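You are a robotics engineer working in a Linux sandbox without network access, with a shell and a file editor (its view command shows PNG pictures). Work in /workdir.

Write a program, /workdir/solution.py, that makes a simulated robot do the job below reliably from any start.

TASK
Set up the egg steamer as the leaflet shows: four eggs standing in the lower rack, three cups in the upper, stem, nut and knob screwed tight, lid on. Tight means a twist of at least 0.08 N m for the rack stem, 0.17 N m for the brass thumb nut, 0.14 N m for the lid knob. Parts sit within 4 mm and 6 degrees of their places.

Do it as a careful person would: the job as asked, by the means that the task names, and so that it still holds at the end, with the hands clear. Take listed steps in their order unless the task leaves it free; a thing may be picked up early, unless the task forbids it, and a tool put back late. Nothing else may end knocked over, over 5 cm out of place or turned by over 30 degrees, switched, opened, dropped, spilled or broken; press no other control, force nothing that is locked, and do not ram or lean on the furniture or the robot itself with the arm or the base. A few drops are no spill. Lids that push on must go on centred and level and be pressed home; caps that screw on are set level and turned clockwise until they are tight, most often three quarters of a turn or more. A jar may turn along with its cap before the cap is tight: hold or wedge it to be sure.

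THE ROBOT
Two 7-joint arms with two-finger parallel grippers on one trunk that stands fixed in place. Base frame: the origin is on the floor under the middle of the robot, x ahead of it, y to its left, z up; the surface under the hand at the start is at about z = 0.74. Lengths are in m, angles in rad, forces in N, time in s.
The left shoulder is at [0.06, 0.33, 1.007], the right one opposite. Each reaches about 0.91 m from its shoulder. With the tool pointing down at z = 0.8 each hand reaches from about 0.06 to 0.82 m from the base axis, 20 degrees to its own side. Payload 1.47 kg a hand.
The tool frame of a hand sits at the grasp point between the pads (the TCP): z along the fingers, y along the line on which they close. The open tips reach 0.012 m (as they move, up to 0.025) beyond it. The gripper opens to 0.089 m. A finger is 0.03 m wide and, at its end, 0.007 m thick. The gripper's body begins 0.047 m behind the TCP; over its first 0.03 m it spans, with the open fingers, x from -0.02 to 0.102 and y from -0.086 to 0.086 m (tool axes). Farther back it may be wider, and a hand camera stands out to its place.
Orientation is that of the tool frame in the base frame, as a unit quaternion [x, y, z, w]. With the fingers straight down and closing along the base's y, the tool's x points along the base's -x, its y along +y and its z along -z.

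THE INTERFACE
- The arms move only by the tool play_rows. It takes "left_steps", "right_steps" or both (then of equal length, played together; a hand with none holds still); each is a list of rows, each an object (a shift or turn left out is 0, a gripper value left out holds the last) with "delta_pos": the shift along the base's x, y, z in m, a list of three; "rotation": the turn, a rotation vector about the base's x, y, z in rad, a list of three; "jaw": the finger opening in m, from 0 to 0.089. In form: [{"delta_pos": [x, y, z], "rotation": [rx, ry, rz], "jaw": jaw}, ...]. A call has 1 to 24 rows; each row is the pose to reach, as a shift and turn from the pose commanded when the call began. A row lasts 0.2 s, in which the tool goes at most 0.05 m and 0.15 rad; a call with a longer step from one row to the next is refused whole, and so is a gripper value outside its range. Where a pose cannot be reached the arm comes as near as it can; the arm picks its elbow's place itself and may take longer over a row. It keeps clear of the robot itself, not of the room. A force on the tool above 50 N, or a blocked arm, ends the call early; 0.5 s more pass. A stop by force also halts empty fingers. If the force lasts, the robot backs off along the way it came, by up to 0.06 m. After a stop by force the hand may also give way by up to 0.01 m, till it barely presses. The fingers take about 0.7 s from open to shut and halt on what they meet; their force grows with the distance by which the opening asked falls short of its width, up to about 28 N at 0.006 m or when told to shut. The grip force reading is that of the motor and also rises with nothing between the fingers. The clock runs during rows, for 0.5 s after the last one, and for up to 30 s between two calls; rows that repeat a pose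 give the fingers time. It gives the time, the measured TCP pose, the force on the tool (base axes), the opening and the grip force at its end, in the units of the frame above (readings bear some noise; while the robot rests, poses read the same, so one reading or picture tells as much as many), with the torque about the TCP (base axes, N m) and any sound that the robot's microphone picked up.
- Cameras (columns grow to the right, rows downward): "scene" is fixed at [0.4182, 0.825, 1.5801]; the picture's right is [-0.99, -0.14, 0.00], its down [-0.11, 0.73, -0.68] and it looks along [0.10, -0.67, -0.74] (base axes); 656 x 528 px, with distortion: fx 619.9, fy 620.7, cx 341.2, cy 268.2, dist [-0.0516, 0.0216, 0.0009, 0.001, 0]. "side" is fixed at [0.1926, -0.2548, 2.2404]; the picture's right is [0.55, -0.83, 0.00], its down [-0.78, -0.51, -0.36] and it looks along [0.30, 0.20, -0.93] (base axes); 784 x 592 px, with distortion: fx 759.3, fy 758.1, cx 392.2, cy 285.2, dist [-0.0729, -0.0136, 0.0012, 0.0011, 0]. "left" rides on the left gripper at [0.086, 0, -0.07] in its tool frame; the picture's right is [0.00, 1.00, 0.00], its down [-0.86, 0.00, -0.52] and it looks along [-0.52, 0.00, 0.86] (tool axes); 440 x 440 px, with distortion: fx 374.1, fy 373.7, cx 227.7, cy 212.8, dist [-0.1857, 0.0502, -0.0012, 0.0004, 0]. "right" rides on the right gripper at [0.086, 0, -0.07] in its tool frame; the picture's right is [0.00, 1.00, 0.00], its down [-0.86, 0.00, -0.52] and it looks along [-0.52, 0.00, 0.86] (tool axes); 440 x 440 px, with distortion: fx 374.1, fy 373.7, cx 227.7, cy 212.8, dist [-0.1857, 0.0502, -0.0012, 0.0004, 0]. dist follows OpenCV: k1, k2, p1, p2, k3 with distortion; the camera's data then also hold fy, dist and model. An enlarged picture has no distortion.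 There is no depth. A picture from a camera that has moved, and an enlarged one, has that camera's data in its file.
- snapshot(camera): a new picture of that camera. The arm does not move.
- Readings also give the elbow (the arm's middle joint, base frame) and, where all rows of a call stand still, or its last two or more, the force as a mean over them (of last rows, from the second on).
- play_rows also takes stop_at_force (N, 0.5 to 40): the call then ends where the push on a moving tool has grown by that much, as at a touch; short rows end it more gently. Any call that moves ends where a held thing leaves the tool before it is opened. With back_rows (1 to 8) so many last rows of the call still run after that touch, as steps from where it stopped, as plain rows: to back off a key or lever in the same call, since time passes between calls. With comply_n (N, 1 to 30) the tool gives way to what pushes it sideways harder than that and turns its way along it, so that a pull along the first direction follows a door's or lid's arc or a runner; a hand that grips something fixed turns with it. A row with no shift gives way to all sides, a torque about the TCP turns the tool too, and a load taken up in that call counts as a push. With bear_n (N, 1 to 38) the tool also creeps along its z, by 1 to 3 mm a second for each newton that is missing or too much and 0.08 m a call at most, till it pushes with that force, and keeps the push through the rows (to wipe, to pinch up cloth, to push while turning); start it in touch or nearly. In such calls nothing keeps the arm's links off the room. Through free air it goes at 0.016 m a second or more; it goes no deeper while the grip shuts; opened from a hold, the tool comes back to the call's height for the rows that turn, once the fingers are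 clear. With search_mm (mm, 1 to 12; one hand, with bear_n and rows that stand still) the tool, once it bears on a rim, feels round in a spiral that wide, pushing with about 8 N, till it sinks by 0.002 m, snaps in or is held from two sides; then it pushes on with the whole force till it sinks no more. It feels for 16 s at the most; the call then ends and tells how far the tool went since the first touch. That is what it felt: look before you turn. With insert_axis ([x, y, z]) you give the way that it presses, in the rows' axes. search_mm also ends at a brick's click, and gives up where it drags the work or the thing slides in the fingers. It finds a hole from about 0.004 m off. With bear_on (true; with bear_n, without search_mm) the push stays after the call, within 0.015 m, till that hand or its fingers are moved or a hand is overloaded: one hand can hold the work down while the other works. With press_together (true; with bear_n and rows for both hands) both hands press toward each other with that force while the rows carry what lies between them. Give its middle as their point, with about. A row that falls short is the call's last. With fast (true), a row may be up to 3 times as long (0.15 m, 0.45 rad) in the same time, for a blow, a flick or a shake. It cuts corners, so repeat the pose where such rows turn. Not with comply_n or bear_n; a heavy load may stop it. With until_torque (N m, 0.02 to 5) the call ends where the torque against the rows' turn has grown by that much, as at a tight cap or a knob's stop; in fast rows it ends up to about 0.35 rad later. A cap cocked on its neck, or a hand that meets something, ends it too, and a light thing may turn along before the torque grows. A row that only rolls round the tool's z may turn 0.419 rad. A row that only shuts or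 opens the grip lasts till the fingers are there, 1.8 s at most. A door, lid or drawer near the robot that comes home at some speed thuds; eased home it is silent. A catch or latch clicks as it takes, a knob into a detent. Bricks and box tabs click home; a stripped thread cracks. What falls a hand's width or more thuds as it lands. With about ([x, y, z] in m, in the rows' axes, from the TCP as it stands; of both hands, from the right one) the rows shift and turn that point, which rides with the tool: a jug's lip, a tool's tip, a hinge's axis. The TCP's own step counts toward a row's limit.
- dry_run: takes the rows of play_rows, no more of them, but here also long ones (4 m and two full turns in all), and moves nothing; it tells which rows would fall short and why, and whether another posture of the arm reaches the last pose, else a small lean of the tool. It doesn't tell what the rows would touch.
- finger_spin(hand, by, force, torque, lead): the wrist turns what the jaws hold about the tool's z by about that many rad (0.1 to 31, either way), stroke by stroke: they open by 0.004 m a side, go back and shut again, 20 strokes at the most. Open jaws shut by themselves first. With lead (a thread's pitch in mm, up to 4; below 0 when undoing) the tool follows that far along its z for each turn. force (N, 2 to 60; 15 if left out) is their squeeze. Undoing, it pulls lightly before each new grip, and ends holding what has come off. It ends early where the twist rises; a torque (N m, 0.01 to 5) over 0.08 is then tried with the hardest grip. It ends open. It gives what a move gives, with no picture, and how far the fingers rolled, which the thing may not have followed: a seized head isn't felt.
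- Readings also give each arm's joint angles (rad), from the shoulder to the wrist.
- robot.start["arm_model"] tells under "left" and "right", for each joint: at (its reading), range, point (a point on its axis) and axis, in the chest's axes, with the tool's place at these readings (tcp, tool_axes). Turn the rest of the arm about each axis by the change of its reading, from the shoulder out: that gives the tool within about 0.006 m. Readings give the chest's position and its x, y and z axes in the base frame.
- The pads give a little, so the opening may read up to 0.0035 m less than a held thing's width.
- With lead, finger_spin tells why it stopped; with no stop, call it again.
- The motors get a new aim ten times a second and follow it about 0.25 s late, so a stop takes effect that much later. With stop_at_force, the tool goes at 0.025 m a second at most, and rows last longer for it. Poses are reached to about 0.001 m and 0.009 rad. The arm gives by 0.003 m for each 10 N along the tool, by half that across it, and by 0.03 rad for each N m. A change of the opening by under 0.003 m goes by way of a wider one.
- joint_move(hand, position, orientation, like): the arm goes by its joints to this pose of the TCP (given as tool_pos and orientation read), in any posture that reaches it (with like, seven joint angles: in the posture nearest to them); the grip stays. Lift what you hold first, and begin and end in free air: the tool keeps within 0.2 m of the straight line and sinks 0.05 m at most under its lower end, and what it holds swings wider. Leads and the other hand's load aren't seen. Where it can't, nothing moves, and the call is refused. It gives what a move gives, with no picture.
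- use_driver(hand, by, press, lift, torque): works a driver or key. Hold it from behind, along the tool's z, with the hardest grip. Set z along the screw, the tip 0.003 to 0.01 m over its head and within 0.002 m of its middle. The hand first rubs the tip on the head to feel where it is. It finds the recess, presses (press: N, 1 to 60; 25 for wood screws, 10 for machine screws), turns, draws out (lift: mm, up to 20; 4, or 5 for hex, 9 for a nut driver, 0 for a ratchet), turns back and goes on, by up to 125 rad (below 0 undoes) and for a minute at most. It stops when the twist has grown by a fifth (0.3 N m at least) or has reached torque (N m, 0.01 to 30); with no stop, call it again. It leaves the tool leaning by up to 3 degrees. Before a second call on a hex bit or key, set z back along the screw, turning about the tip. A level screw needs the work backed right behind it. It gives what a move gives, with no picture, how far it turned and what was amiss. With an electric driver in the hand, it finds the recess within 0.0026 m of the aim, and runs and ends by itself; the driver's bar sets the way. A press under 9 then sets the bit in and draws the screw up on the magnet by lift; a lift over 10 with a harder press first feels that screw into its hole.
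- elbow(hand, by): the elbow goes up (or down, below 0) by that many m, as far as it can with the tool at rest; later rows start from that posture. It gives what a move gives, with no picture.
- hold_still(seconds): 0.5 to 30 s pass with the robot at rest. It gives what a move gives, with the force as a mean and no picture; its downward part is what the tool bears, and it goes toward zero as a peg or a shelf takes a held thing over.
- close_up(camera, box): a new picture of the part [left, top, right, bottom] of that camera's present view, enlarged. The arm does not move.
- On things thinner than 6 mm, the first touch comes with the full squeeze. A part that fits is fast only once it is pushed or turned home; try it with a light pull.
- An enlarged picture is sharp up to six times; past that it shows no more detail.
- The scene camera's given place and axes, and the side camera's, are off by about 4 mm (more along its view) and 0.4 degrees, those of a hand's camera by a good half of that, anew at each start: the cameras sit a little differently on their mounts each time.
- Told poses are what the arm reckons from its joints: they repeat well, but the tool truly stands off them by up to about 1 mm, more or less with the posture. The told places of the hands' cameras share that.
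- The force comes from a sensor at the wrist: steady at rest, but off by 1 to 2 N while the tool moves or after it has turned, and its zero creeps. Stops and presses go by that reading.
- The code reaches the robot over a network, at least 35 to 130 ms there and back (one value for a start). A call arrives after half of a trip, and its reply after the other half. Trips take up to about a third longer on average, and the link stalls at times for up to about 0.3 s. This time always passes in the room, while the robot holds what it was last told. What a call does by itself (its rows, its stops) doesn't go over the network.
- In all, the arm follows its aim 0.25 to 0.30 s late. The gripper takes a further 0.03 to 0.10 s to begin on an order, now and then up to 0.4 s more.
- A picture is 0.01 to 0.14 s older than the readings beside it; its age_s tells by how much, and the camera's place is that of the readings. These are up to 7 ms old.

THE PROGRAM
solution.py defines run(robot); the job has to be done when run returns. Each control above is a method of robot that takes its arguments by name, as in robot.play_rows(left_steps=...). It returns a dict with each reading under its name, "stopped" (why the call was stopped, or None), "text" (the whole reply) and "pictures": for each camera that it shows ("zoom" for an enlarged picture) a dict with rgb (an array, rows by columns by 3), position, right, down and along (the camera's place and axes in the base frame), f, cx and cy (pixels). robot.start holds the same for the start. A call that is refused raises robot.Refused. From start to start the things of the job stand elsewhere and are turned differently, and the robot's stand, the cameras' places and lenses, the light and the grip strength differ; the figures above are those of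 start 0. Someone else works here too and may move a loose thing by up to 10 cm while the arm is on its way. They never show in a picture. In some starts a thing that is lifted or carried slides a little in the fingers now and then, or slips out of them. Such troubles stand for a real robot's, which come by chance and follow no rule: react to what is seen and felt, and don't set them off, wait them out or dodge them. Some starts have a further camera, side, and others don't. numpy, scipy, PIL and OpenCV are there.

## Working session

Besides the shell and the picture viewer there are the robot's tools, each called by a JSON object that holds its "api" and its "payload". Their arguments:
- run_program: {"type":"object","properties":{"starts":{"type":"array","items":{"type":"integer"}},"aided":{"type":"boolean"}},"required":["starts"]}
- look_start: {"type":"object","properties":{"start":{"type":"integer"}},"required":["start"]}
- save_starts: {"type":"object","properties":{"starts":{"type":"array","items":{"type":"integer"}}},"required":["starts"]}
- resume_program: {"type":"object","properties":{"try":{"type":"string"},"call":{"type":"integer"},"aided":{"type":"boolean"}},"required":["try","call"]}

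Start 0 reads:
t: 0.0
left_tool_pos: [0.3849, 0.2564, 1.0893]
left_orientation: [0.001, 1.0, 0.0, -0.001]
left_force: [0.0, 0.0, 0.0]
left_ft_torque: [0.0, 0.0, 0.0]
left_gripper_width: 0.0889
left_gripper_force: 0.1
left_joint angles: [1.314, -0.745, -0.717, 2.121, -0.463, 1.623, -2.426]
left_elbow: [0.0499, 0.5031, 1.2491]
right_tool_pos: [0.4495, -0.11, 1.0093]
right_orientation: [0.0, 1.0, 0.0, 0.0]
right_force: [0.0, 0.0, 0.0]
right_ft_torque: [0.0, 0.0, 0.0]
right_gripper_width: 0.0889
right_gripper_force: 0.0
right_joint angles: [0.562, -0.099, -0.047, 2.03, -0.005, 1.211, -2.623]
right_elbow: [0.081, -0.3201, 1.304]
chest position: [0.0001, 0.0002, 1.0071]
chest axes: [[1.0, 0.0, 0.0], [0.0, 1.0, 0.0], [0.0, 0.0, 1.0]]
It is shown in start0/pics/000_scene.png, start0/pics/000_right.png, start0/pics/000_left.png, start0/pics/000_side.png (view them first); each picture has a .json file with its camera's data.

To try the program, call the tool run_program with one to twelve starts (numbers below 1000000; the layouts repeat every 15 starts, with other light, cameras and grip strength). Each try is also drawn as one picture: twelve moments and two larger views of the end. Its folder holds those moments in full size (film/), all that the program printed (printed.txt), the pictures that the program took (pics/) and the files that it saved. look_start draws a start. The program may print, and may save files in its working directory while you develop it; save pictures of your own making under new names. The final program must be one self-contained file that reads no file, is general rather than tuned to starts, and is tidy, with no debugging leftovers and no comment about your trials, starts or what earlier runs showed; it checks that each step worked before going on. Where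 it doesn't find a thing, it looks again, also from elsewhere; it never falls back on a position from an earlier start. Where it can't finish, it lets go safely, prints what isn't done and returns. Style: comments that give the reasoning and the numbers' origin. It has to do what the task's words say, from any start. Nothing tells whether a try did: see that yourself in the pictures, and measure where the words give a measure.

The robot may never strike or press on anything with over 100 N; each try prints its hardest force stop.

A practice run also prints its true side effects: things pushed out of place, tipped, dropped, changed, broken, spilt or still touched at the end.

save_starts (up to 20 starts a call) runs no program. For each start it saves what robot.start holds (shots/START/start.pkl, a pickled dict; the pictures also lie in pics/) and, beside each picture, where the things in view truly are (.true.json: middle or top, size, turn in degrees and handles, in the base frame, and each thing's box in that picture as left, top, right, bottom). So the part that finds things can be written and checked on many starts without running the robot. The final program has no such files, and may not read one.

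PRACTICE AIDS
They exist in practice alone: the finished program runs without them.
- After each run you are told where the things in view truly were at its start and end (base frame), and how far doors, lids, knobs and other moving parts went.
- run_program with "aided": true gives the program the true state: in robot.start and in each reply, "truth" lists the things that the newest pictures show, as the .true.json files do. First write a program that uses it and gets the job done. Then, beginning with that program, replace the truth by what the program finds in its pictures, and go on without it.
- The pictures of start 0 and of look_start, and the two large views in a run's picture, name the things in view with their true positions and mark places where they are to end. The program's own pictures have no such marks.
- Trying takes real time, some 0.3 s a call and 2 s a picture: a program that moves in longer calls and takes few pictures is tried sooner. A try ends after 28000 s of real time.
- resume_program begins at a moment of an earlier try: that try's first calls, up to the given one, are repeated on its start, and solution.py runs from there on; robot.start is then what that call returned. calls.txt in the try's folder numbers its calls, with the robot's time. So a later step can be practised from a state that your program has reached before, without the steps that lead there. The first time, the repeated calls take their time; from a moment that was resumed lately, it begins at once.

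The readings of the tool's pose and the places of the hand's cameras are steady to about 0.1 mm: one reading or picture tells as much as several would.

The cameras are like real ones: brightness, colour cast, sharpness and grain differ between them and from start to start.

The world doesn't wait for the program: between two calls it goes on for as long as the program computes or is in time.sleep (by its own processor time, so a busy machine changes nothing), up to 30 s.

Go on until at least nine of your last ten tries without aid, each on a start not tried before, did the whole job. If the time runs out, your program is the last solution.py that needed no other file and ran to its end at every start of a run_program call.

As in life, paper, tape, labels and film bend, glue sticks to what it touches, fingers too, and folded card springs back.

```bash
cd /workdir; ls -laR . | head -60; nproc; free -g; python3 -c "import numpy, scipy, cv2, PIL; print(numpy.__version__, scipy.__version__, cv2.__version__, PIL.__version__)"; python3 --version
```

```text
.:
total 16
drwxr-xr-x  4 agent agent 4096 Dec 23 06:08 .
drwxr-xr-x 22 root  root  4096 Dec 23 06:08 ..
drwxr-xr-x  2 agent agent 4096 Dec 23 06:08 pics
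drwxr-xr-x  3 agent agent 4096 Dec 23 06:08 start0

./pics:
total 8
drwxr-xr-x 2 agent agent 4096 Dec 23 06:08 .
drwxr-xr-x 4 agent agent 4096 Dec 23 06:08 ..

./start0:
total 12
drwxr-xr-x 3 agent agent 4096 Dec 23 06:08 .
drwxr-xr-x 4 agent agent 4096 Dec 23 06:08 ..
drwxr-xr-x 2 agent agent 4096 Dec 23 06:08 pics

./start0/pics:
total 1700
drwxr-xr-x 2 agent agent   4096 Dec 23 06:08 .
drwxr-xr-x 3 agent agent   4096 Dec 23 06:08 ..
-rw-r--r-- 1 agent agent    275 Jan  1  1970 000_left.json
-rw-r--r-- 1 agent agent 302497 Jan  1  1970 000_left.png
-rw-r--r-- 1 agent agent    275 Jan  1  1970 000_right.json
-rw-r--r-- 1 agent agent 289619 Jan  1  1970 000_right.png
-rw-r--r-- 1 agent agent    274 Jan  1  1970 000_scene.json
-rw-r--r-- 1 agent agent 468491 Jan  1  1970 000_scene.png
-rw-r--r-- 1 agent agent    278 Jan  1  1970 000_side.json
-rw-r--r-- 1 agent agent 648299 Jan  1  1970 000_side.png
2
               total        used        free      shared  buff/cache   available
Mem:               3           0           3           0           0           3
Swap:              0           0           0
2.3.5 1.16.1 4.12.0 12.3.0
Python 3.13.15
```

View /workdir/start0/pics/000_scene.png

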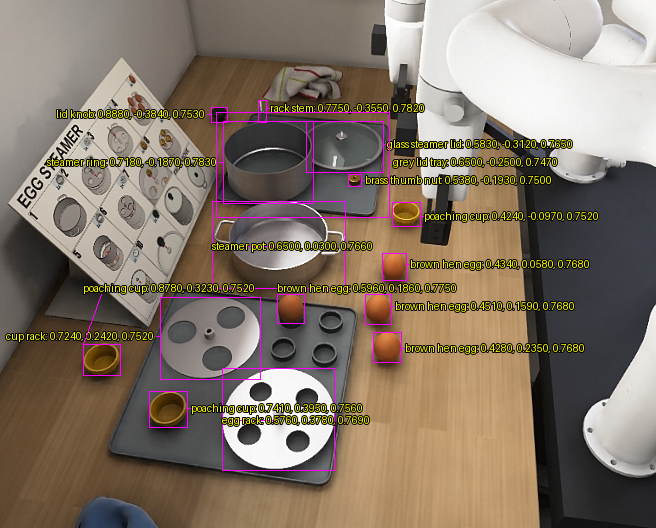

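View /workdir/start0/pics/000_side.png

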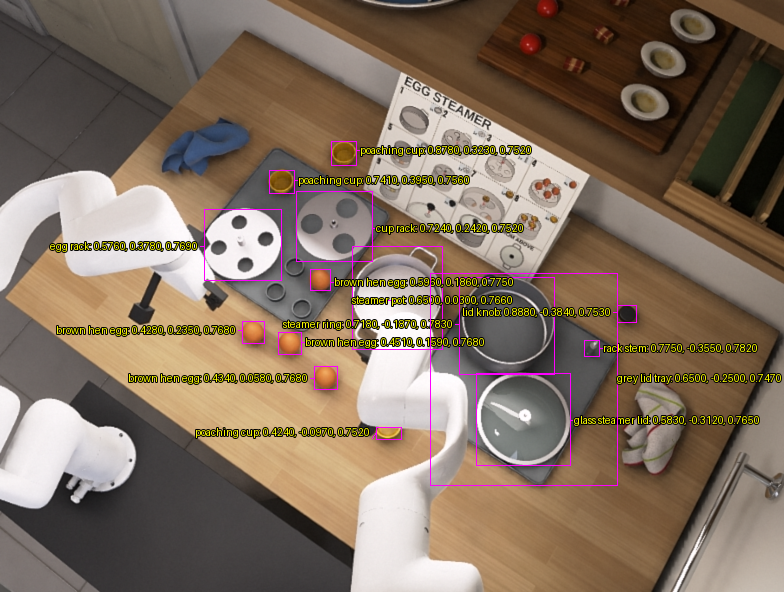

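View /workdir/start0/pics/000_left.png

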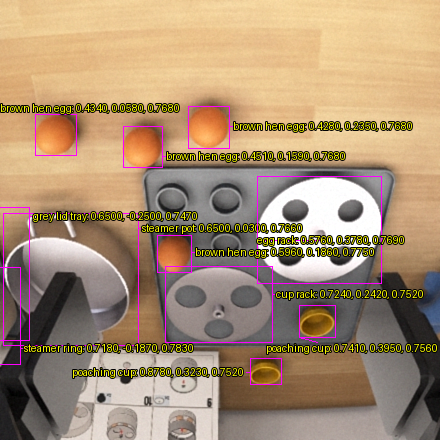

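View /workdir/start0/pics/000_right.png

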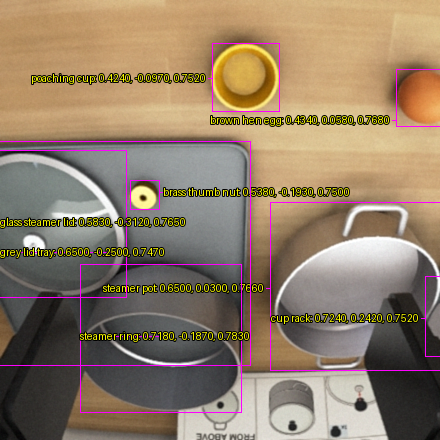

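{"api": "save_starts", "payload": {"starts": [0,1,2,3,4,5,6,7,8,9,10,11,12,13,14]}}

```text
shots/0: start.pkl, pics/000_scene.true.json, pics/000_right.true.json, pics/000_left.true.json, pics/000_side.true.json
shots/1: start.pkl, pics/000_scene.true.json, pics/000_right.true.json, pics/000_left.true.json, pics/000_side.true.json
shots/2: start.pkl, pics/000_scene.true.json, pics/000_right.true.json, pics/000_left.true.json, pics/000_side.true.json
shots/3: start.pkl, pics/000_scene.true.json, pics/000_right.true.json, pics/000_left.true.json, pics/000_side.true.json
shots/4: start.pkl, pics/000_scene.true.json, pics/000_right.true.json, pics/000_left.true.json, pics/000_side.true.json
shots/5: start.pkl, pics/000_scene.true.json, pics/000_right.true.json, pics/000_left.true.json, pics/000_side.true.json
shots/6: start.pkl, pics/000_scene.true.json, pics/000_right.true.json, pics/000_left.true.json, pics/000_side.true.json
shots/7: start.pkl, pics/000_scene.true.json, pics/000_right.true.json, pics/000_left.true.json, pics/000_side.true.json
shots/8: start.pkl, pics/000_scene.true.json, pics/000_right.true.json, pics/000_left.true.json, pics/000_side.true.json
shots/9: start.pkl, pics/000_scene.true.json, pics/000_right.true.json, pics/000_left.true.json, pics/000_side.true.json
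shots/10: start.pkl, pics/000_scene.true.json, pics/000_right.true.json, pics/000_left.true.json, pics/000_side.true.json
shots/11: start.pkl, pics/000_scene.true.json, pics/000_right.true.json, pics/000_left.true.json, pics/000_side.true.json
shots/12: start.pkl, pics/000_scene.true.json, pics/000_right.true.json, pics/000_left.true.json, pics/000_side.true.json
shots/13: start.pkl, pics/000_scene.true.json, pics/000_right.true.json, pics/000_left.true.json, pics/000_side.true.json
shots/14: start.pkl, pics/000_scene.true.json, pics/000_right.true.json, pics/000_left.true.json, pics/000_side.true.json
```

```bash
cd /workdir; cat start0/pics/*.json; ls -R shots | head -40
```

```text
{"position": [0.2983, 0.2563, 1.1592], "right": [0.0019, 1.0, 0.0006], "down": [0.8557, -0.0019, 0.5174], "along": [0.5174, -0.0005, -0.8557], "f": 374.1, "cx": 227.7, "cy": 212.8, "fy": 373.7, "dist": [-0.1857, 0.0502, -0.0012, 0.0004, 0], "model": "radial", "age_s": 0.036}{"position": [0.3643, -0.1096, 1.0791], "right": [-0.0003, 1.0, 0.0002], "down": [0.8548, 0.0001, 0.5189], "along": [0.5189, 0.0002, -0.8548], "f": 374.1, "cx": 227.7, "cy": 212.8, "fy": 373.7, "dist": [-0.1857, 0.0502, -0.0012, 0.0004, 0], "model": "radial", "age_s": 0.027}{"position": [0.4182, 0.825, 1.5801], "right": [-0.9895, -0.1449, 0.0], "down": [-0.1067, 0.7289, -0.6763], "along": [0.098, -0.6692, -0.7366], "f": 619.9, "cx": 341.2, "cy": 268.2, "fy": 620.7, "dist": [-0.0516, 0.0216, 0.0009, 0.001, 0], "model": "radial", "age_s": 0.019}{"position": [0.1926, -0.2548, 2.2404], "right": [0.5521, -0.8338, 0.0], "down": [-0.7772, -0.5147, -0.3621], "along": [0.3019, 0.1999, -0.9321], "f": 759.3, "cx": 392.2, "cy": 285.2, "fy": 758.1, "dist": [-0.0729, -0.0136, 0.0012, 0.0011, 0], "model": "radial", "age_s": 0.035}shots:
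0
1
10
11
12
13
14
2
3
4
5
6
7
8
9

shots/0:
pics
start.pkl

shots/0/pics:
000_left.json
000_left.png
000_left.true.json
000_right.json
000_right.png
000_right.true.json
000_scene.json
000_scene.png
000_scene.true.json
000_side.json
000_side.png
000_side.true.json

shots/1:
pics
start.pkl

shots/1/pics:
```

```bash
cd /workdir; cat shots/0/pics/000_scene.true.json; echo; python3 -c "
import pickle
s=pickle.load(open('shots/0/start.pkl','rb'))
for k,v in s.items():
    if k=='pictures':
        for c,p in v.items(): print(c,{a:(b if a!='rgb' else b.shape) for a,b in p.items()})
    else: print(k,':',v)
"; for i in $(seq 0 14); do ls shots/$i/pics | tr '\n' ' ' | sed 's/000_//g' | grep -c side; done
```

```text
{"time_s": 0.0, "things": [{"name": "steamer pot", "centre": [0.65, 0.03, 0.766], "size": [0.179, 0.247, 0.052], "yaw": -90.0, "tilt": 0, "foot_top_z": [0.74, 0.792], "box": [212, 201, 345, 288]}, {"name": "egg rack", "centre": [0.576, 0.378, 0.769], "size": [0.166, 0.166, 0.051], "yaw": -90.0, "tilt": 0, "foot_top_z": [0.744, 0.795], "box": [222, 368, 334, 470]}, {"name": "steamer ring", "centre": [0.718, -0.187, 0.783], "size": [0.179, 0.179, 0.078], "yaw": -90.0, "tilt": 0, "foot_top_z": [0.744, 0.822], "box": [223, 121, 313, 203]}, {"name": "cup rack", "centre": [0.724, 0.242, 0.752], "size": [0.166, 0.166, 0.016], "yaw": -90.0, "tilt": 0, "foot_top_z": [0.744, 0.76], "box": [160, 297, 260, 379]}, {"name": "glass steamer lid", "centre": [0.583, -0.312, 0.765], "size": [0.182, 0.182, 0.042], "yaw": -90.0, "tilt": 0, "foot_top_z": [0.744, 0.786], "box": [306, 121, 383, 172]}, {"name": "brown hen egg", "centre": [0.434, 0.058, 0.768], "size": [0.044, 0.044, 0.056], "yaw": 13.0, "tilt": 0, "foot_top_z": [0.74, 0.796], "box": [382, 253, 406, 280]}, {"name": "brown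 hen egg", "centre": [0.428, 0.235, 0.768], "size": [0.044, 0.044, 0.056], "yaw": 85.0, "tilt": 0, "foot_top_z": [0.74, 0.796], "box": [373, 332, 401, 362]}, {"name": "brown hen egg", "centre": [0.451, 0.159, 0.768], "size": [0.044, 0.044, 0.056], "yaw": 83.0, "tilt": 0, "foot_top_z": [0.74, 0.796], "box": [365, 294, 391, 324]}, {"name": "brown hen egg", "centre": [0.596, 0.186, 0.775], "size": [0.044, 0.044, 0.056], "yaw": -90.0, "tilt": 0, "foot_top_z": [0.747, 0.803], "box": [277, 294, 304, 323]}, {"name": "poaching cup", "centre": [0.741, 0.395, 0.756], "size": [0.052, 0.052, 0.025], "yaw": -119.0, "tilt": 0, "foot_top_z": [0.744, 0.769], "box": [149, 391, 187, 427]}, {"name": "poaching cup", "centre": [0.878, 0.323, 0.752], "size": [0.052, 0.052, 0.025], "yaw": 100.0, "tilt": 0, "foot_top_z": [0.74, 0.765], "box": [83, 344, 120, 375]}, {"name": "poaching cup", "centre": [0.424, -0.097, 0.752], "size": [0.052, 0.052, 0.025], "yaw": -93.0, "tilt": 0, "foot_top_z": [0.74, 0.765], "box": [392, 202, 420, 226]}, {"name": "rack stem", "centre": [0.775, -0.355, 0.782], "size": [0.015, 0.015, 0.077], "yaw": -90.0, "tilt": 0, "foot_top_z": [0.744, 0.821], "box": [258, 100, 266, 122]}, {"name": "brass thumb nut", "centre": [0.538, -0.193, 0.75], "size": [0.025, 0.026, 0.013], "yaw": 4.0, "tilt": 0, "foot_top_z": [0.744, 0.757], "box": [348, 174, 361, 186]}, {"name": "lid knob", "centre": [0.888, -0.384, 0.753], "size": [0.036, 0.036, 0.026], "yaw": 107.0, "tilt": 0, "foot_top_z": [0.74, 0.766], "box": [211, 107, 227, 122]}, {"name": "grey lid tray", "centre": [0.65, -0.25, 0.747], "size": [0.32, 0.33, 0.015], "yaw": -90.0, "tilt": 0, "foot_top_z": [0.74, 0.755], "box": [216, 112, 389, 217]}]}
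stopped : None
text : t: 0.0
left_tool_pos: [0.3849, 0.2564, 1.0893]
left_orientation: [0.001, 1.0, 0.0, -0.001]
left_force: [0.0, 0.0, 0.0]
left_ft_torque: [0.0, 0.0, 0.0]
left_gripper_width: 0.0889
left_gripper_force: 0.1
left_joint angles: [1.314, -0.745, -0.717, 2.121, -0.463, 1.623, -2.426]
left_elbow: [0.0499, 0.5031, 1.2491]
right_tool_pos: [0.4495, -0.11, 1.0093]
right_orientation: [0.0, 1.0, 0.0, 0.0]
right_force: [0.0, 0.0, 0.0]
right_ft_torque: [0.0, 0.0, 0.0]
right_gripper_width: 0.0889
right_gripper_force: 0.0
right_joint angles: [0.562, -0.099, -0.047, 2.03, -0.005, 1.211, -2.623]
right_elbow: [0.081, -0.3201, 1.304]
chest position: [0.0001, 0.0002, 1.0071]
chest axes: [[1.0, 0.0, 0.0], [0.0, 1.0, 0.0], [0.0, 0.0, 1.0]]
t : 0.0
left_tool_pos : [0.3849, 0.2564, 1.0893]
left_orientation : [0.001, 1.0, 0.0, -0.001]
left_force : [0.0, 0.0, 0.0]
left_ft_torque : [0.0, 0.0, 0.0]
left_gripper_width : 0.0889
left_gripper_force : 0.1
left_joint angles : [1.314, -0.745, -0.717, 2.121, -0.463, 1.623, -2.426]
left_elbow : [0.0499, 0.5031, 1.2491]
right_tool_pos : [0.4495, -0.11, 1.0093]
right_orientation : [0.0, 1.0, 0.0, 0.0]
right_force : [0.0, 0.0, 0.0]
right_ft_torque : [0.0, 0.0, 0.0]
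right_gripper_width : 0.0889
right_gripper_force : 0.0
right_joint angles : [0.562, -0.099, -0.047, 2.03, -0.005, 1.211, -2.623]
right_elbow : [0.081, -0.3201, 1.304]
chest position : [0.0001, 0.0002, 1.0071]
chest axes : [[1.0, 0.0, 0.0], [0.0, 1.0, 0.0], [0.0, 0.0, 1.0]]
scene {'position': array([0.4182, 0.825 , 1.5801]), 'right': array([-0.9895, -0.1449,  0.    ]), 'down': array([-0.1067,  0.7289, -0.6763]), 'along': array([ 0.098 , -0.6692, -0.7366]), 'f': 619.9, 'cx': 341.2, 'cy': 268.2, 'fy': 620.7, 'dist': array([-0.0516,  0.0216,  0.0009,  0.001 ,  0.    ]), 'model': 'radial', 'age_s': 0.019, 'rgb': (528, 656, 3)}
right {'position': array([ 0.3643, -0.1096,  1.0791]), 'right': array([-3.e-04,  1.e+00,  2.e-04]), 'down': array([8.548e-01, 1.000e-04, 5.189e-01]), 'along': array([ 5.189e-01,  2.000e-04, -8.548e-01]), 'f': 374.1, 'cx': 227.7, 'cy': 212.8, 'fy': 373.7, 'dist': array([-0.1857,  0.0502, -0.0012,  0.0004,  0.    ]), 'model': 'radial', 'age_s': 0.027, 'rgb': (440, 440, 3)}
left {'position': array([0.2983, 0.2563, 1.1592]), 'right': array([1.9e-03, 1.0e+00, 6.0e-04]), 'down': array([ 0.8557, -0.0019,  0.5174]), 'along': array([ 5.174e-01, -5.000e-04, -8.557e-01]), 'f': 374.1, 'cx': 227.7, 'cy': 212.8, 'fy': 373.7, 'dist': array([-0.1857,  0.0502, -0.0012,  0.0004,  0.    ]), 'model': 'radial', 'age_s': 0.036, 'rgb': (440, 440, 3)}
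side {'position': array([ 0.1926, -0.2548,  2.2404]), 'right': array([ 0.5521, -0.8338,  0.    ]), 'down': array([-0.7772, -0.5147, -0.3621]), 'along': array([ 0.3019,  0.1999, -0.9321]), 'f': 759.3, 'cx': 392.2, 'cy': 285.2, 'fy': 758.1, 'dist': array([-0.0729, -0.0136,  0.0012,  0.0011,  0.    ]), 'model': 'radial', 'age_s': 0.035, 'rgb': (592, 784, 3)}
arm_model : {'left': {'at': [1.31388, -0.74526, -0.71698, 2.12023, -0.46216, 1.62385, -2.42548], 'range': [[-3.05433, 3.05433], [-2.02458, 2.05949], [-3.05433, 3.05433], [-0.05236, 3.15905], [-3.05433, 3.05433], [-1.65806, 3.10669], [-3.05433, 3.05433]], 'point': [[0.06, 0.33, 0.0], [0.06, 0.33, 0.0], [0.0095, 0.5222, 0.2153], [0.0503, 0.5028, 0.2422], [0.3279, 0.3062, 0.3293], [0.3279, 0.3062, 0.3293], [0.385, 0.2562, 0.2322]], 'axis': [[0.0, 0.0, -1.0], [0.9672, 0.2541, 0.0], [0.1723, -0.6559, -0.7349], [0.6063, 0.6586, -0.4456], [-0.752, 0.6571, -0.0521], [0.658, 0.753, -0.0003], [0.0009, -0.0004, 1.0]], 'slides': [False, False, False, False, False, False, False], 'tcp': [0.3849, 0.2563, 0.0824], 'tool_axes': [[-1.0, 0.002, 0.001], [0.002, 1.0, 0.0004], [-0.0009, 0.0004, -1.0]]}, 'right': {'at': [0.56269, -0.09931, -0.0466, 2.02895, -0.00524, 1.21108, -2.62393], 'range': [[-3.05433, 3.05433], [-2.02458, 2.05949], [-3.05433, 3.05433], [-0.05236, 3.15905], [-3.05433, 3.05433], [-1.65806, 3.10669], [-3.05433, 3.05433]], 'point': [[0.06, -0.33, 0.0], [0.06, -0.33, 0.0], [0.0354, -0.3455, 0.2916], [0.0809, -0.3197, 0.2968], [0.3833, -0.1478, 0.249], [0.3833, -0.1478, 0.249], [0.4494, -0.1102, 0.1521]], 'axis': [[0.0, 0.0, 1.0], [-0.5335, 0.8458, 0.0], [-0.0839, -0.0529, 0.9951], [-0.4936, 0.8697, 0.0046], [0.8134, 0.4636, -0.3513], [-0.4952, 0.8688, -0.0002], [0.0008, 0.0002, -1.0]], 'slides': [False, False, False, False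, False, False, False], 'tcp': [0.4495, -0.1101, 0.0023], 'tool_axes': [[-1.0, -0.0004, -0.0008], [-0.0004, 1.0, 0.0002], [0.0008, 0.0002, -1.0]]}}
1
1
1
1
1
1
1
1
1
1
1
1
1
1
1
```

```bash
cd /workdir; python3 -c "
import json,glob
for i in range(15):
    T={}
    seen=[]
    for c in ['scene','side','left','right']:
        try: d=json.load(open(f'shots/{i}/pics/000_{c}.true.json'))
        except: continue
        for t in d['things']:
            k=(t['name'],tuple(t['centre']))
            if k not in T: T[k]=t
    print('---',i)
    for k,t in sorted(T.items()):
        print('  ',t['name'],t['centre'],t['size'],t['yaw'],t['tilt'],t['foot_top_z'], {a:b for a,b in t.items() if a not in ('name','centre','size','yaw','tilt','foot_top_z','box')} or '')
" | head -150
python3 -c "
import pickle,numpy as np,cv2
for c in ['scene','side']:
  ims=[]
  for i in range(15):
    s=pickle.load(open(f'/workdir/shots/{i}/start.pkl','rb'))
    p=s['pictures'][c]
    print(i,c,p['position'],p['along'],p['f'],p['rgb'].shape, s['left_tool_pos'],s['right_tool_pos'],s['chest position'])
    ims.append(cv2.resize(p['rgb'][:,:,::-1],(560,440),interpolation=cv2.INTER_AREA))
  ims.append(ims[0]*0)
  cv2.imwrite(f'/tmp/m_{c}.png',np.vstack([np.hstack(ims[r*4:r*4+4]) for r in range(4)]))
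"
```

```text
--- 0
   brass thumb nut [0.538, -0.193, 0.75] [0.025, 0.026, 0.013] 4.0 0 [0.744, 0.757] 
   brown hen egg [0.428, 0.235, 0.768] [0.044, 0.044, 0.056] 85.0 0 [0.74, 0.796] 
   brown hen egg [0.434, 0.058, 0.768] [0.044, 0.044, 0.056] 13.0 0 [0.74, 0.796] 
   brown hen egg [0.451, 0.159, 0.768] [0.044, 0.044, 0.056] 83.0 0 [0.74, 0.796] 
   brown hen egg [0.596, 0.186, 0.775] [0.044, 0.044, 0.056] -90.0 0 [0.747, 0.803] 
   cup rack [0.724, 0.242, 0.752] [0.166, 0.166, 0.016] -90.0 0 [0.744, 0.76] 
   egg rack [0.576, 0.378, 0.769] [0.166, 0.166, 0.051] -90.0 0 [0.744, 0.795] 
   glass steamer lid [0.583, -0.312, 0.765] [0.182, 0.182, 0.042] -90.0 0 [0.744, 0.786] 
   grey lid tray [0.65, -0.25, 0.747] [0.32, 0.33, 0.015] -90.0 0 [0.74, 0.755] 
   lid knob [0.888, -0.384, 0.753] [0.036, 0.036, 0.026] 107.0 0 [0.74, 0.766] 
   poaching cup [0.424, -0.097, 0.752] [0.052, 0.052, 0.025] -93.0 0 [0.74, 0.765] 
   poaching cup [0.741, 0.395, 0.756] [0.052, 0.052, 0.025] -119.0 0 [0.744, 0.769] 
   poaching cup [0.878, 0.323, 0.752] [0.052, 0.052, 0.025] 100.0 0 [0.74, 0.765] 
   rack stem [0.775, -0.355, 0.782] [0.015, 0.015, 0.077] -90.0 0 [0.744, 0.821] 
   steamer pot [0.65, 0.03, 0.766] [0.179, 0.247, 0.052] -90.0 0 [0.74, 0.792] 
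   steamer ring [0.718, -0.187, 0.783] [0.179, 0.179, 0.078] -90.0 0 [0.744, 0.822] 
--- 1
   brass thumb nut [0.851, -0.345, 0.746] [0.025, 0.026, 0.013] 82.0 0 [0.74, 0.753] 
   brown hen egg [0.413, 0.183, 0.768] [0.044, 0.044, 0.056] -170.0 0 [0.74, 0.796] 
   brown hen egg [0.43, 0.05, 0.768] [0.044, 0.044, 0.056] -58.0 0 [0.74, 0.796] 
   brown hen egg [0.596, 0.086, 0.775] [0.044, 0.044, 0.056] -90.0 0 [0.747, 0.803] 
   brown hen egg [0.596, 0.154, 0.775] [0.044, 0.044, 0.056] -90.0 0 [0.747, 0.803] 
   cup rack [0.724, 0.142, 0.752] [0.166, 0.166, 0.016] -90.0 0 [0.744, 0.76] 
   egg rack [0.576, 0.278, 0.769] [0.166, 0.166, 0.051] -90.0 0 [0.744, 0.795] 
   glass steamer lid [0.583, -0.412, 0.765] [0.182, 0.182, 0.042] -90.0 0 [0.744, 0.786] 
   grey egg tray [0.65, 0.21, 0.748] [0.32, 0.33, 0.017] -90.0 0 [0.74, 0.757] 
   lid knob [0.918, -0.451, 0.753] [0.036, 0.036, 0.026] 28.0 0 [0.74, 0.766] 
   poaching cup [0.428, -0.239, 0.752] [0.052, 0.052, 0.025] -67.0 0 [0.74, 0.765] 
   poaching cup [0.706, 0.33, 0.756] [0.052, 0.052, 0.025] -90.0 0 [0.744, 0.769] 
   poaching cup [0.775, 0.274, 0.756] [0.052, 0.052, 0.025] -90.0 0 [0.744, 0.769] 
   rack stem [0.775, -0.455, 0.782] [0.015, 0.015, 0.077] -90.0 0 [0.744, 0.821] 
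   steamer pot [0.65, -0.07, 0.766] [0.179, 0.247, 0.052] -90.0 0 [0.74, 0.792] 
   steamer ring [0.718, -0.287, 0.783] [0.179, 0.179, 0.078] -90.0 0 [0.744, 0.822] 
--- 2
   brass thumb nut [0.77, -0.502, 0.746] [0.025, 0.026, 0.013] -151.0 0 [0.74, 0.753] 
   brown hen egg [0.442, 0.187, 0.768] [0.044, 0.044, 0.056] 146.0 0 [0.74, 0.796] 
   brown hen egg [0.46, 0.095, 0.768] [0.044, 0.044, 0.056] 99.0 0 [0.74, 0.796] 
   brown hen egg [0.528, 0.204, 0.775] [0.044, 0.044, 0.056] -90.0 0 [0.747, 0.803] 
   brown hen egg [0.596, 0.204, 0.775] [0.044, 0.044, 0.056] -90.0 0 [0.747, 0.803] 
   cup rack [0.724, 0.192, 0.752] [0.166, 0.166, 0.016] -90.0 0 [0.744, 0.76] 
   egg rack [0.576, 0.328, 0.769] [0.166, 0.166, 0.051] -90.0 0 [0.744, 0.795] 
   glass steamer lid [0.583, -0.362, 0.765] [0.182, 0.182, 0.042] -90.0 0 [0.744, 0.786] 
   grey lid tray [0.65, -0.3, 0.747] [0.32, 0.33, 0.015] -90.0 0 [0.74, 0.755] 
   lid knob [0.701, -0.5, 0.753] [0.036, 0.036, 0.026] -161.0 0 [0.74, 0.766] 
   poaching cup [0.44, 0.024, 0.752] [0.052, 0.052, 0.025] -176.0 0 [0.74, 0.765] 
   poaching cup [0.715, 0.394, 0.756] [0.052, 0.052, 0.025] 57.0 0 [0.744, 0.769] 
   poaching cup [0.929, 0.264, 0.752] [0.052, 0.052, 0.025] -110.0 0 [0.74, 0.765] 
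   rack stem [0.775, -0.405, 0.782] [0.015, 0.015, 0.077] -90.0 0 [0.744, 0.821] 
   steamer pot [0.629, -0.028, 0.766] [0.179, 0.247, 0.052] -90.0 0 [0.74, 0.792] 
   steamer ring [0.718, -0.237, 0.783] [0.179, 0.179, 0.078] -90.0 0 [0.744, 0.822] 
--- 3
   brass thumb nut [0.886, -0.28, 0.746] [0.025, 0.026, 0.013] 16.0 0 [0.74, 0.753] 
   brown hen egg [0.401, -0.011, 0.768] [0.044, 0.044, 0.056] -110.0 0 [0.74, 0.796] 
   brown hen egg [0.448, 0.214, 0.768] [0.044, 0.044, 0.056] 106.0 0 [0.74, 0.796] 
   brown hen egg [0.596, 0.136, 0.775] [0.044, 0.044, 0.056] -90.0 0 [0.747, 0.803] 
   brown hen egg [0.659, 0.351, 0.772] [0.044, 0.044, 0.056] -97.0 0 [0.744, 0.8] 
   cup rack [0.724, 0.192, 0.752] [0.166, 0.166, 0.016] -90.0 0 [0.744, 0.76] 
   egg rack [0.509, 0.4, 0.768] [0.166, 0.166, 0.051] -9.0 2 [0.738, 0.798] 
   glass steamer lid [0.583, -0.362, 0.765] [0.182, 0.182, 0.042] -90.0 0 [0.744, 0.786] 
   grey lid tray [0.65, -0.3, 0.747] [0.32, 0.33, 0.015] -90.0 0 [0.74, 0.755] 
   lid knob [0.67, -0.507, 0.753] [0.036, 0.036, 0.026] -150.0 0 [0.74, 0.766] 
   poaching cup [0.509, -0.173, 0.756] [0.052, 0.052, 0.025] -96.0 0 [0.744, 0.769] 
   poaching cup [0.755, 0.379, 0.756] [0.052, 0.052, 0.025] 141.0 0 [0.744, 0.769] 
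   poaching cup [0.905, 0.283, 0.752] [0.052, 0.052, 0.025] -140.0 0 [0.74, 0.765] 
   rack stem [0.775, -0.405, 0.782] [0.015, 0.015, 0.077] -90.0 0 [0.744, 0.821] 
   steamer pot [0.617, -0.032, 0.766] [0.179, 0.247, 0.052] -89.0 0 [0.74, 0.792] 
   steamer ring [0.718, -0.237, 0.783] [0.179, 0.179, 0.078] -90.0 0 [0.744, 0.822] 
--- 4
   brass thumb nut [0.862, -0.46, 0.746] [0.025, 0.026, 0.013] 133.0 0 [0.74, 0.753] 
   brown hen egg [0.413, 0.011, 0.768] [0.044, 0.044, 0.056] 9.0 0 [0.74, 0.796] 
   brown hen egg [0.443, 0.077, 0.768] [0.044, 0.044, 0.056] -7.0 0 [0.74, 0.796] 
   brown hen egg [0.501, 0.175, 0.77] [0.044, 0.044, 0.056] 56.0 32 [0.732, 0.808] 
   brown hen egg [0.596, 0.136, 0.775] [0.044, 0.044, 0.056] -90.0 0 [0.747, 0.803] 
   cup rack [0.724, 0.192, 0.752] [0.166, 0.166, 0.016] -90.0 0 [0.744, 0.76] 
   egg rack [0.576, 0.328, 0.769] [0.166, 0.166, 0.051] -90.0 0 [0.744, 0.795] 
   glass steamer lid [0.583, -0.362, 0.765] [0.182, 0.182, 0.042] -90.0 0 [0.744, 0.786] 
   grey lid tray [0.65, -0.3, 0.747] [0.32, 0.33, 0.015] -90.0 0 [0.74, 0.755] 
   lid knob [0.79, -0.497, 0.753] [0.036, 0.036, 0.026] -98.0 0 [0.74, 0.766] 
   poaching cup [0.436, -0.091, 0.752] [0.052, 0.052, 0.025] 149.0 0 [0.74, 0.765] 
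   poaching cup [0.706, 0.38, 0.756] [0.052, 0.052, 0.025] -90.0 0 [0.744, 0.769] 
   poaching cup [0.783, 0.373, 0.756] [0.052, 0.052, 0.025] -92.0 0 [0.744, 0.769] 
   rack stem [0.775, -0.405, 0.782] [0.015, 0.015, 0.077] -90.0 0 [0.744, 0.821] 
   steamer pot [0.65, -0.02, 0.766] [0.179, 0.247, 0.052] -90.0 0 [0.74, 0.792] 
   steamer ring [0.718, -0.237, 0.783] [0.179, 0.179, 0.078] -90.0 0 [0.744, 0.822] 
--- 5
   brass thumb nut [0.914, -0.362, 0.746] [0.025, 0.026, 0.013] 174.0 0 [0.74, 0.753] 
   brown hen egg [0.389, 0.109, 0.768] [0.044, 0.044, 0.056] 44.0 0 [0.74, 0.796] 
   brown hen egg [0.414, -0.075, 0.768] [0.044, 0.044, 0.056] -159.0 0 [0.74, 0.796] 
   brown hen egg [0.46, 0.049, 0.768] [0.044, 0.044, 0.056] 6.0 0 [0.74, 0.796] 
   brown hen egg [0.528, 0.086, 0.775] [0.044, 0.044, 0.056] -90.0 0 [0.747, 0.803] 
   cup rack [0.724, 0.142, 0.752] [0.166, 0.166, 0.016] -90.0 0 [0.744, 0.76] 
   egg rack [0.576, 0.278, 0.769] [0.166, 0.166, 0.051] -90.0 0 [0.744, 0.795] 
   glass steamer lid [0.583, -0.412, 0.765] [0.182, 0.182, 0.042] -90.0 0 [0.744, 0.786] 
   grey egg tray [0.65, 0.21, 0.748] [0.32, 0.33, 0.017] -90.0 0 [0.74, 0.757] 
   lid knob [0.458, -0.259, 0.753] [0.036, 0.036, 0.026] 19.0 0 [0.74, 0.766] 
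   poaching cup [0.564, -0.278, 0.756] [0.052, 0.052, 0.025] -85.0 0 [0.744, 0.769] 
   poaching cup [0.706, 0.33, 0.756] [0.052, 0.052, 0.025] -90.0 0 [0.744, 0.769] 
   poaching cup [0.789, 0.346, 0.756] [0.052, 0.052, 0.025] 131.0 0 [0.744, 0.769] 
   rack stem [0.775, -0.455, 0.782] [0.015, 0.015, 0.077] -90.0 0 [0.744, 0.821] 
   steamer pot [0.657, -0.06, 0.766] [0.179, 0.247, 0.052] -89.0 0 [0.74, 0.792] 
   steamer ring [0.718, -0.287, 0.783] [0.179, 0.179, 0.078] -90.0 0 [0.744, 0.822] 
--- 6
0 scene [0.4182 0.825  1.5801] [ 0.098  -0.6692 -0.7366] 619.9 (528, 656, 3) [0.3849, 0.2564, 1.0893] [0.4495, -0.11, 1.0093] [0.0001, 0.0002, 1.0071]
1 scene [0.207  0.9924 1.5938] [ 0.2421 -0.7696 -0.5908] 687.7 (528, 656, 3) [0.4437, 0.1308, 1.0451] [0.3483, -0.608, 1.0718] [0.0, -0.0, 1.0072]
2 scene [0.2369 0.898  1.8103] [ 0.2534 -0.616  -0.7459] 687.7 (528, 656, 3) [0.4135, 0.2081, 1.0667] [0.4261, -0.1803, 1.0163] [0.0001, 0.0001, 1.0069]
3 scene [0.0899 0.7261 2.0841] [ 0.3674 -0.4242 -0.8277] 687.7 (528, 656, 3) [0.3381, 0.6184, 1.0332] [0.4358, -0.1553, 1.0355] [0.0, 0.0, 1.0069]
4 scene [0.0709 0.9854 1.6345] [ 0.4036 -0.6866 -0.6047] 687.7 (528, 656, 3) [0.3955, 0.2401, 1.0608] [0.5842, -0.2004, 0.9835] [-0.0001, -0.0, 1.0068]
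5 scene [ 0.2343 -0.6762  1.5337] [ 0.4247  0.5722 -0.7015] 551.3 (528, 656, 3) [0.4082, 0.2174, 1.0618] [0.3653, -0.1415, 1.0853] [-0.0001, 0.0001, 1.0067]
6 scene [ 0.1061 -0.6626  1.8008] [ 0.4746  0.4762 -0.7402] 598.7 (528, 656, 3) [0.4523, 0.6661, 1.0225] [0.3421, -0.6146, 1.0898] [-0.0, -0.0001, 1.0069]
7 scene [0.2585 0.739  1.8131] [ 0.2234 -0.5327 -0.8163] 678.5 (528, 656, 3) [0.3237, 0.6315, 1.0544] [0.448, -0.1152, 1.0407] [-0.0, -0.0, 1.0071]
8 scene [0.1998 1.0963 1.6517] [ 0.292  -0.7174 -0.6325] 687.7 (528, 656, 3) [0.4126, 0.2679, 1.0414] [0.4541, -0.0888, 1.0127] [0.0001, -0.0001, 1.0071]
9 scene [0.5191 0.9433 1.5716] [ 0.0724 -0.7537 -0.6532] 687.7 (528, 656, 3) [0.3345, 0.6218, 1.0204] [0.4417, -0.1384, 1.0169] [-0.0, 0.0, 1.0071]
10 scene [0.4116 0.6574 1.7263] [ 0.1813 -0.4909 -0.8521] 543.0 (528, 656, 3) [0.4267, 0.1791, 1.0748] [0.4491, -0.1116, 0.9979] [-0.0, -0.0, 1.007]
11 scene [0.612 0.917 1.625] [-0.0512 -0.6834 -0.7283] 552.3 (528, 656, 3) [0.3162, 0.6382, 1.0812] [0.3852, -0.0713, 1.0656] [-0.0001, 0.0001, 1.0071]
12 scene [-0.1853  1.1043  2.0946] [ 0.4528 -0.5485 -0.7029] 687.7 (528, 656, 3) [0.5545, 0.3426, 0.9991] [0.3729, -0.1196, 1.0868] [0.0, 0.0001, 1.007]
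13 scene [0.1212 0.7903 1.9789] [ 0.3148 -0.4616 -0.8294] 687.7 (528, 656, 3) [0.4318, 0.3136, 1.0326] [0.4422, -0.1377, 1.0081] [0.0001, 0.0001, 1.0071]
14 scene [0.042  1.3879 1.8957] [ 0.2963 -0.748  -0.5939] 687.7 (528, 656, 3) [0.4288, 0.1741, 1.0112] [0.4299, -0.171, 1.034] [0.0, -0.0, 1.0071]
0 side [ 0.1926 -0.2548  2.2404] [ 0.3019  0.1999 -0.9321] 759.3 (592, 784, 3) [0.3849, 0.2564, 1.0893] [0.4495, -0.11, 1.0093] [0.0001, 0.0002, 1.0071]
1 side [0.6905 1.389  1.7923] [-0.0985 -0.8118 -0.5755] 759.3 (592, 784, 3) [0.4437, 0.1308, 1.0451] [0.3483, -0.608, 1.0718] [0.0, -0.0, 1.0072]
2 side [0.6364 1.26   2.0745] [-0.0352 -0.6793 -0.733 ] 759.3 (592, 784, 3) [0.4135, 0.2081, 1.0667] [0.4261, -0.1803, 1.0163] [0.0001, 0.0001, 1.0069]
3 side [ 0.2323 -0.4885  1.8   ] [ 0.2862  0.4466 -0.8477] 591.6 (592, 784, 3) [0.3381, 0.6184, 1.0332] [0.4358, -0.1553, 1.0355] [0.0, 0.0, 1.0069]
4 side [0.5354 0.5623 1.7161] [ 0.0716 -0.4811 -0.8737] 616.9 (592, 784, 3) [0.3955, 0.2401, 1.0608] [0.5842, -0.2004, 0.9835] [-0.0001, -0.0, 1.0068]
5 side [0.4078 0.7163 1.4201] [ 0.1808 -0.7385 -0.6495] 647.5 (592, 784, 3) [0.4082, 0.2174, 1.0618] [0.3653, -0.1415, 1.0853] [-0.0001, 0.0001, 1.0067]
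6 side [0.3106 0.7991 1.8008] [ 0.1768 -0.6067 -0.775 ] 759.3 (592, 784, 3) [0.4523, 0.6661, 1.0225] [0.3421, -0.6146, 1.0898] [-0.0, -0.0001, 1.0069]
7 side [-0.0691 -0.5552  2.0892] [ 0.4248  0.4111 -0.8065] 753.8 (592, 784, 3) [0.3237, 0.6315, 1.0544] [0.448, -0.1152, 1.0407] [-0.0, -0.0, 1.0071]
8 side [0.6567 1.4907 1.8684] [-0.0601 -0.7898 -0.6105] 759.3 (592, 784, 3) [0.4126, 0.2679, 1.0414] [0.4541, -0.0888, 1.0127] [0.0001, -0.0001, 1.0071]
9 side [-0.0923  1.3751  2.0177] [ 0.3978 -0.6805 -0.6154] 759.3 (592, 784, 3) [0.3345, 0.6218, 1.0204] [0.4417, -0.1384, 1.0169] [-0.0, 0.0, 1.0071]
10 side [-0.1307  0.956   2.2764] [ 0.4161 -0.4475 -0.7916] 759.3 (592, 784, 3) [0.4267, 0.1791, 1.0748] [0.4491, -0.1116, 0.9979] [-0.0, -0.0, 1.007]
11 side [0.2326 0.2949 1.9292] [ 0.3064 -0.1427 -0.9412] 675.1 (592, 784, 3) [0.3162, 0.6382, 1.0812] [0.3852, -0.0713, 1.0656] [-0.0001, 0.0001, 1.0071]
12 side [0.743  0.8722 1.444 ] [-0.0641 -0.7725 -0.6318] 718.9 (592, 784, 3) [0.5545, 0.3426, 0.9991] [0.3729, -0.1196, 1.0868] [0.0, 0.0001, 1.007]
13 side [ 0.1773 -0.4543  1.6989] [ 0.3886  0.478  -0.7878] 623.9 (592, 784, 3) [0.4318, 0.3136, 1.0326] [0.4422, -0.1377, 1.0081] [0.0001, 0.0001, 1.0071]
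14 side [0.2452 0.7917 1.4884] [ 0.2962 -0.7062 -0.643 ] 721.1 (592, 784, 3) [0.4288, 0.1741, 1.0112] [0.4299, -0.171, 1.034] [0.0, -0.0, 1.0071]Traceback (most recent call last):
  File "<string>", line 14, in <module>
    print('  ',t['name'],t['centre'],t['size'],t['yaw'],t['tilt'],t['foot_top_z'], {a:b for a,b in t.items() if a not in ('name','centre','size','yaw','tilt','foot_top_z','box')} or '')
                                     ~^^^^^^^^
KeyError: 'size'
```

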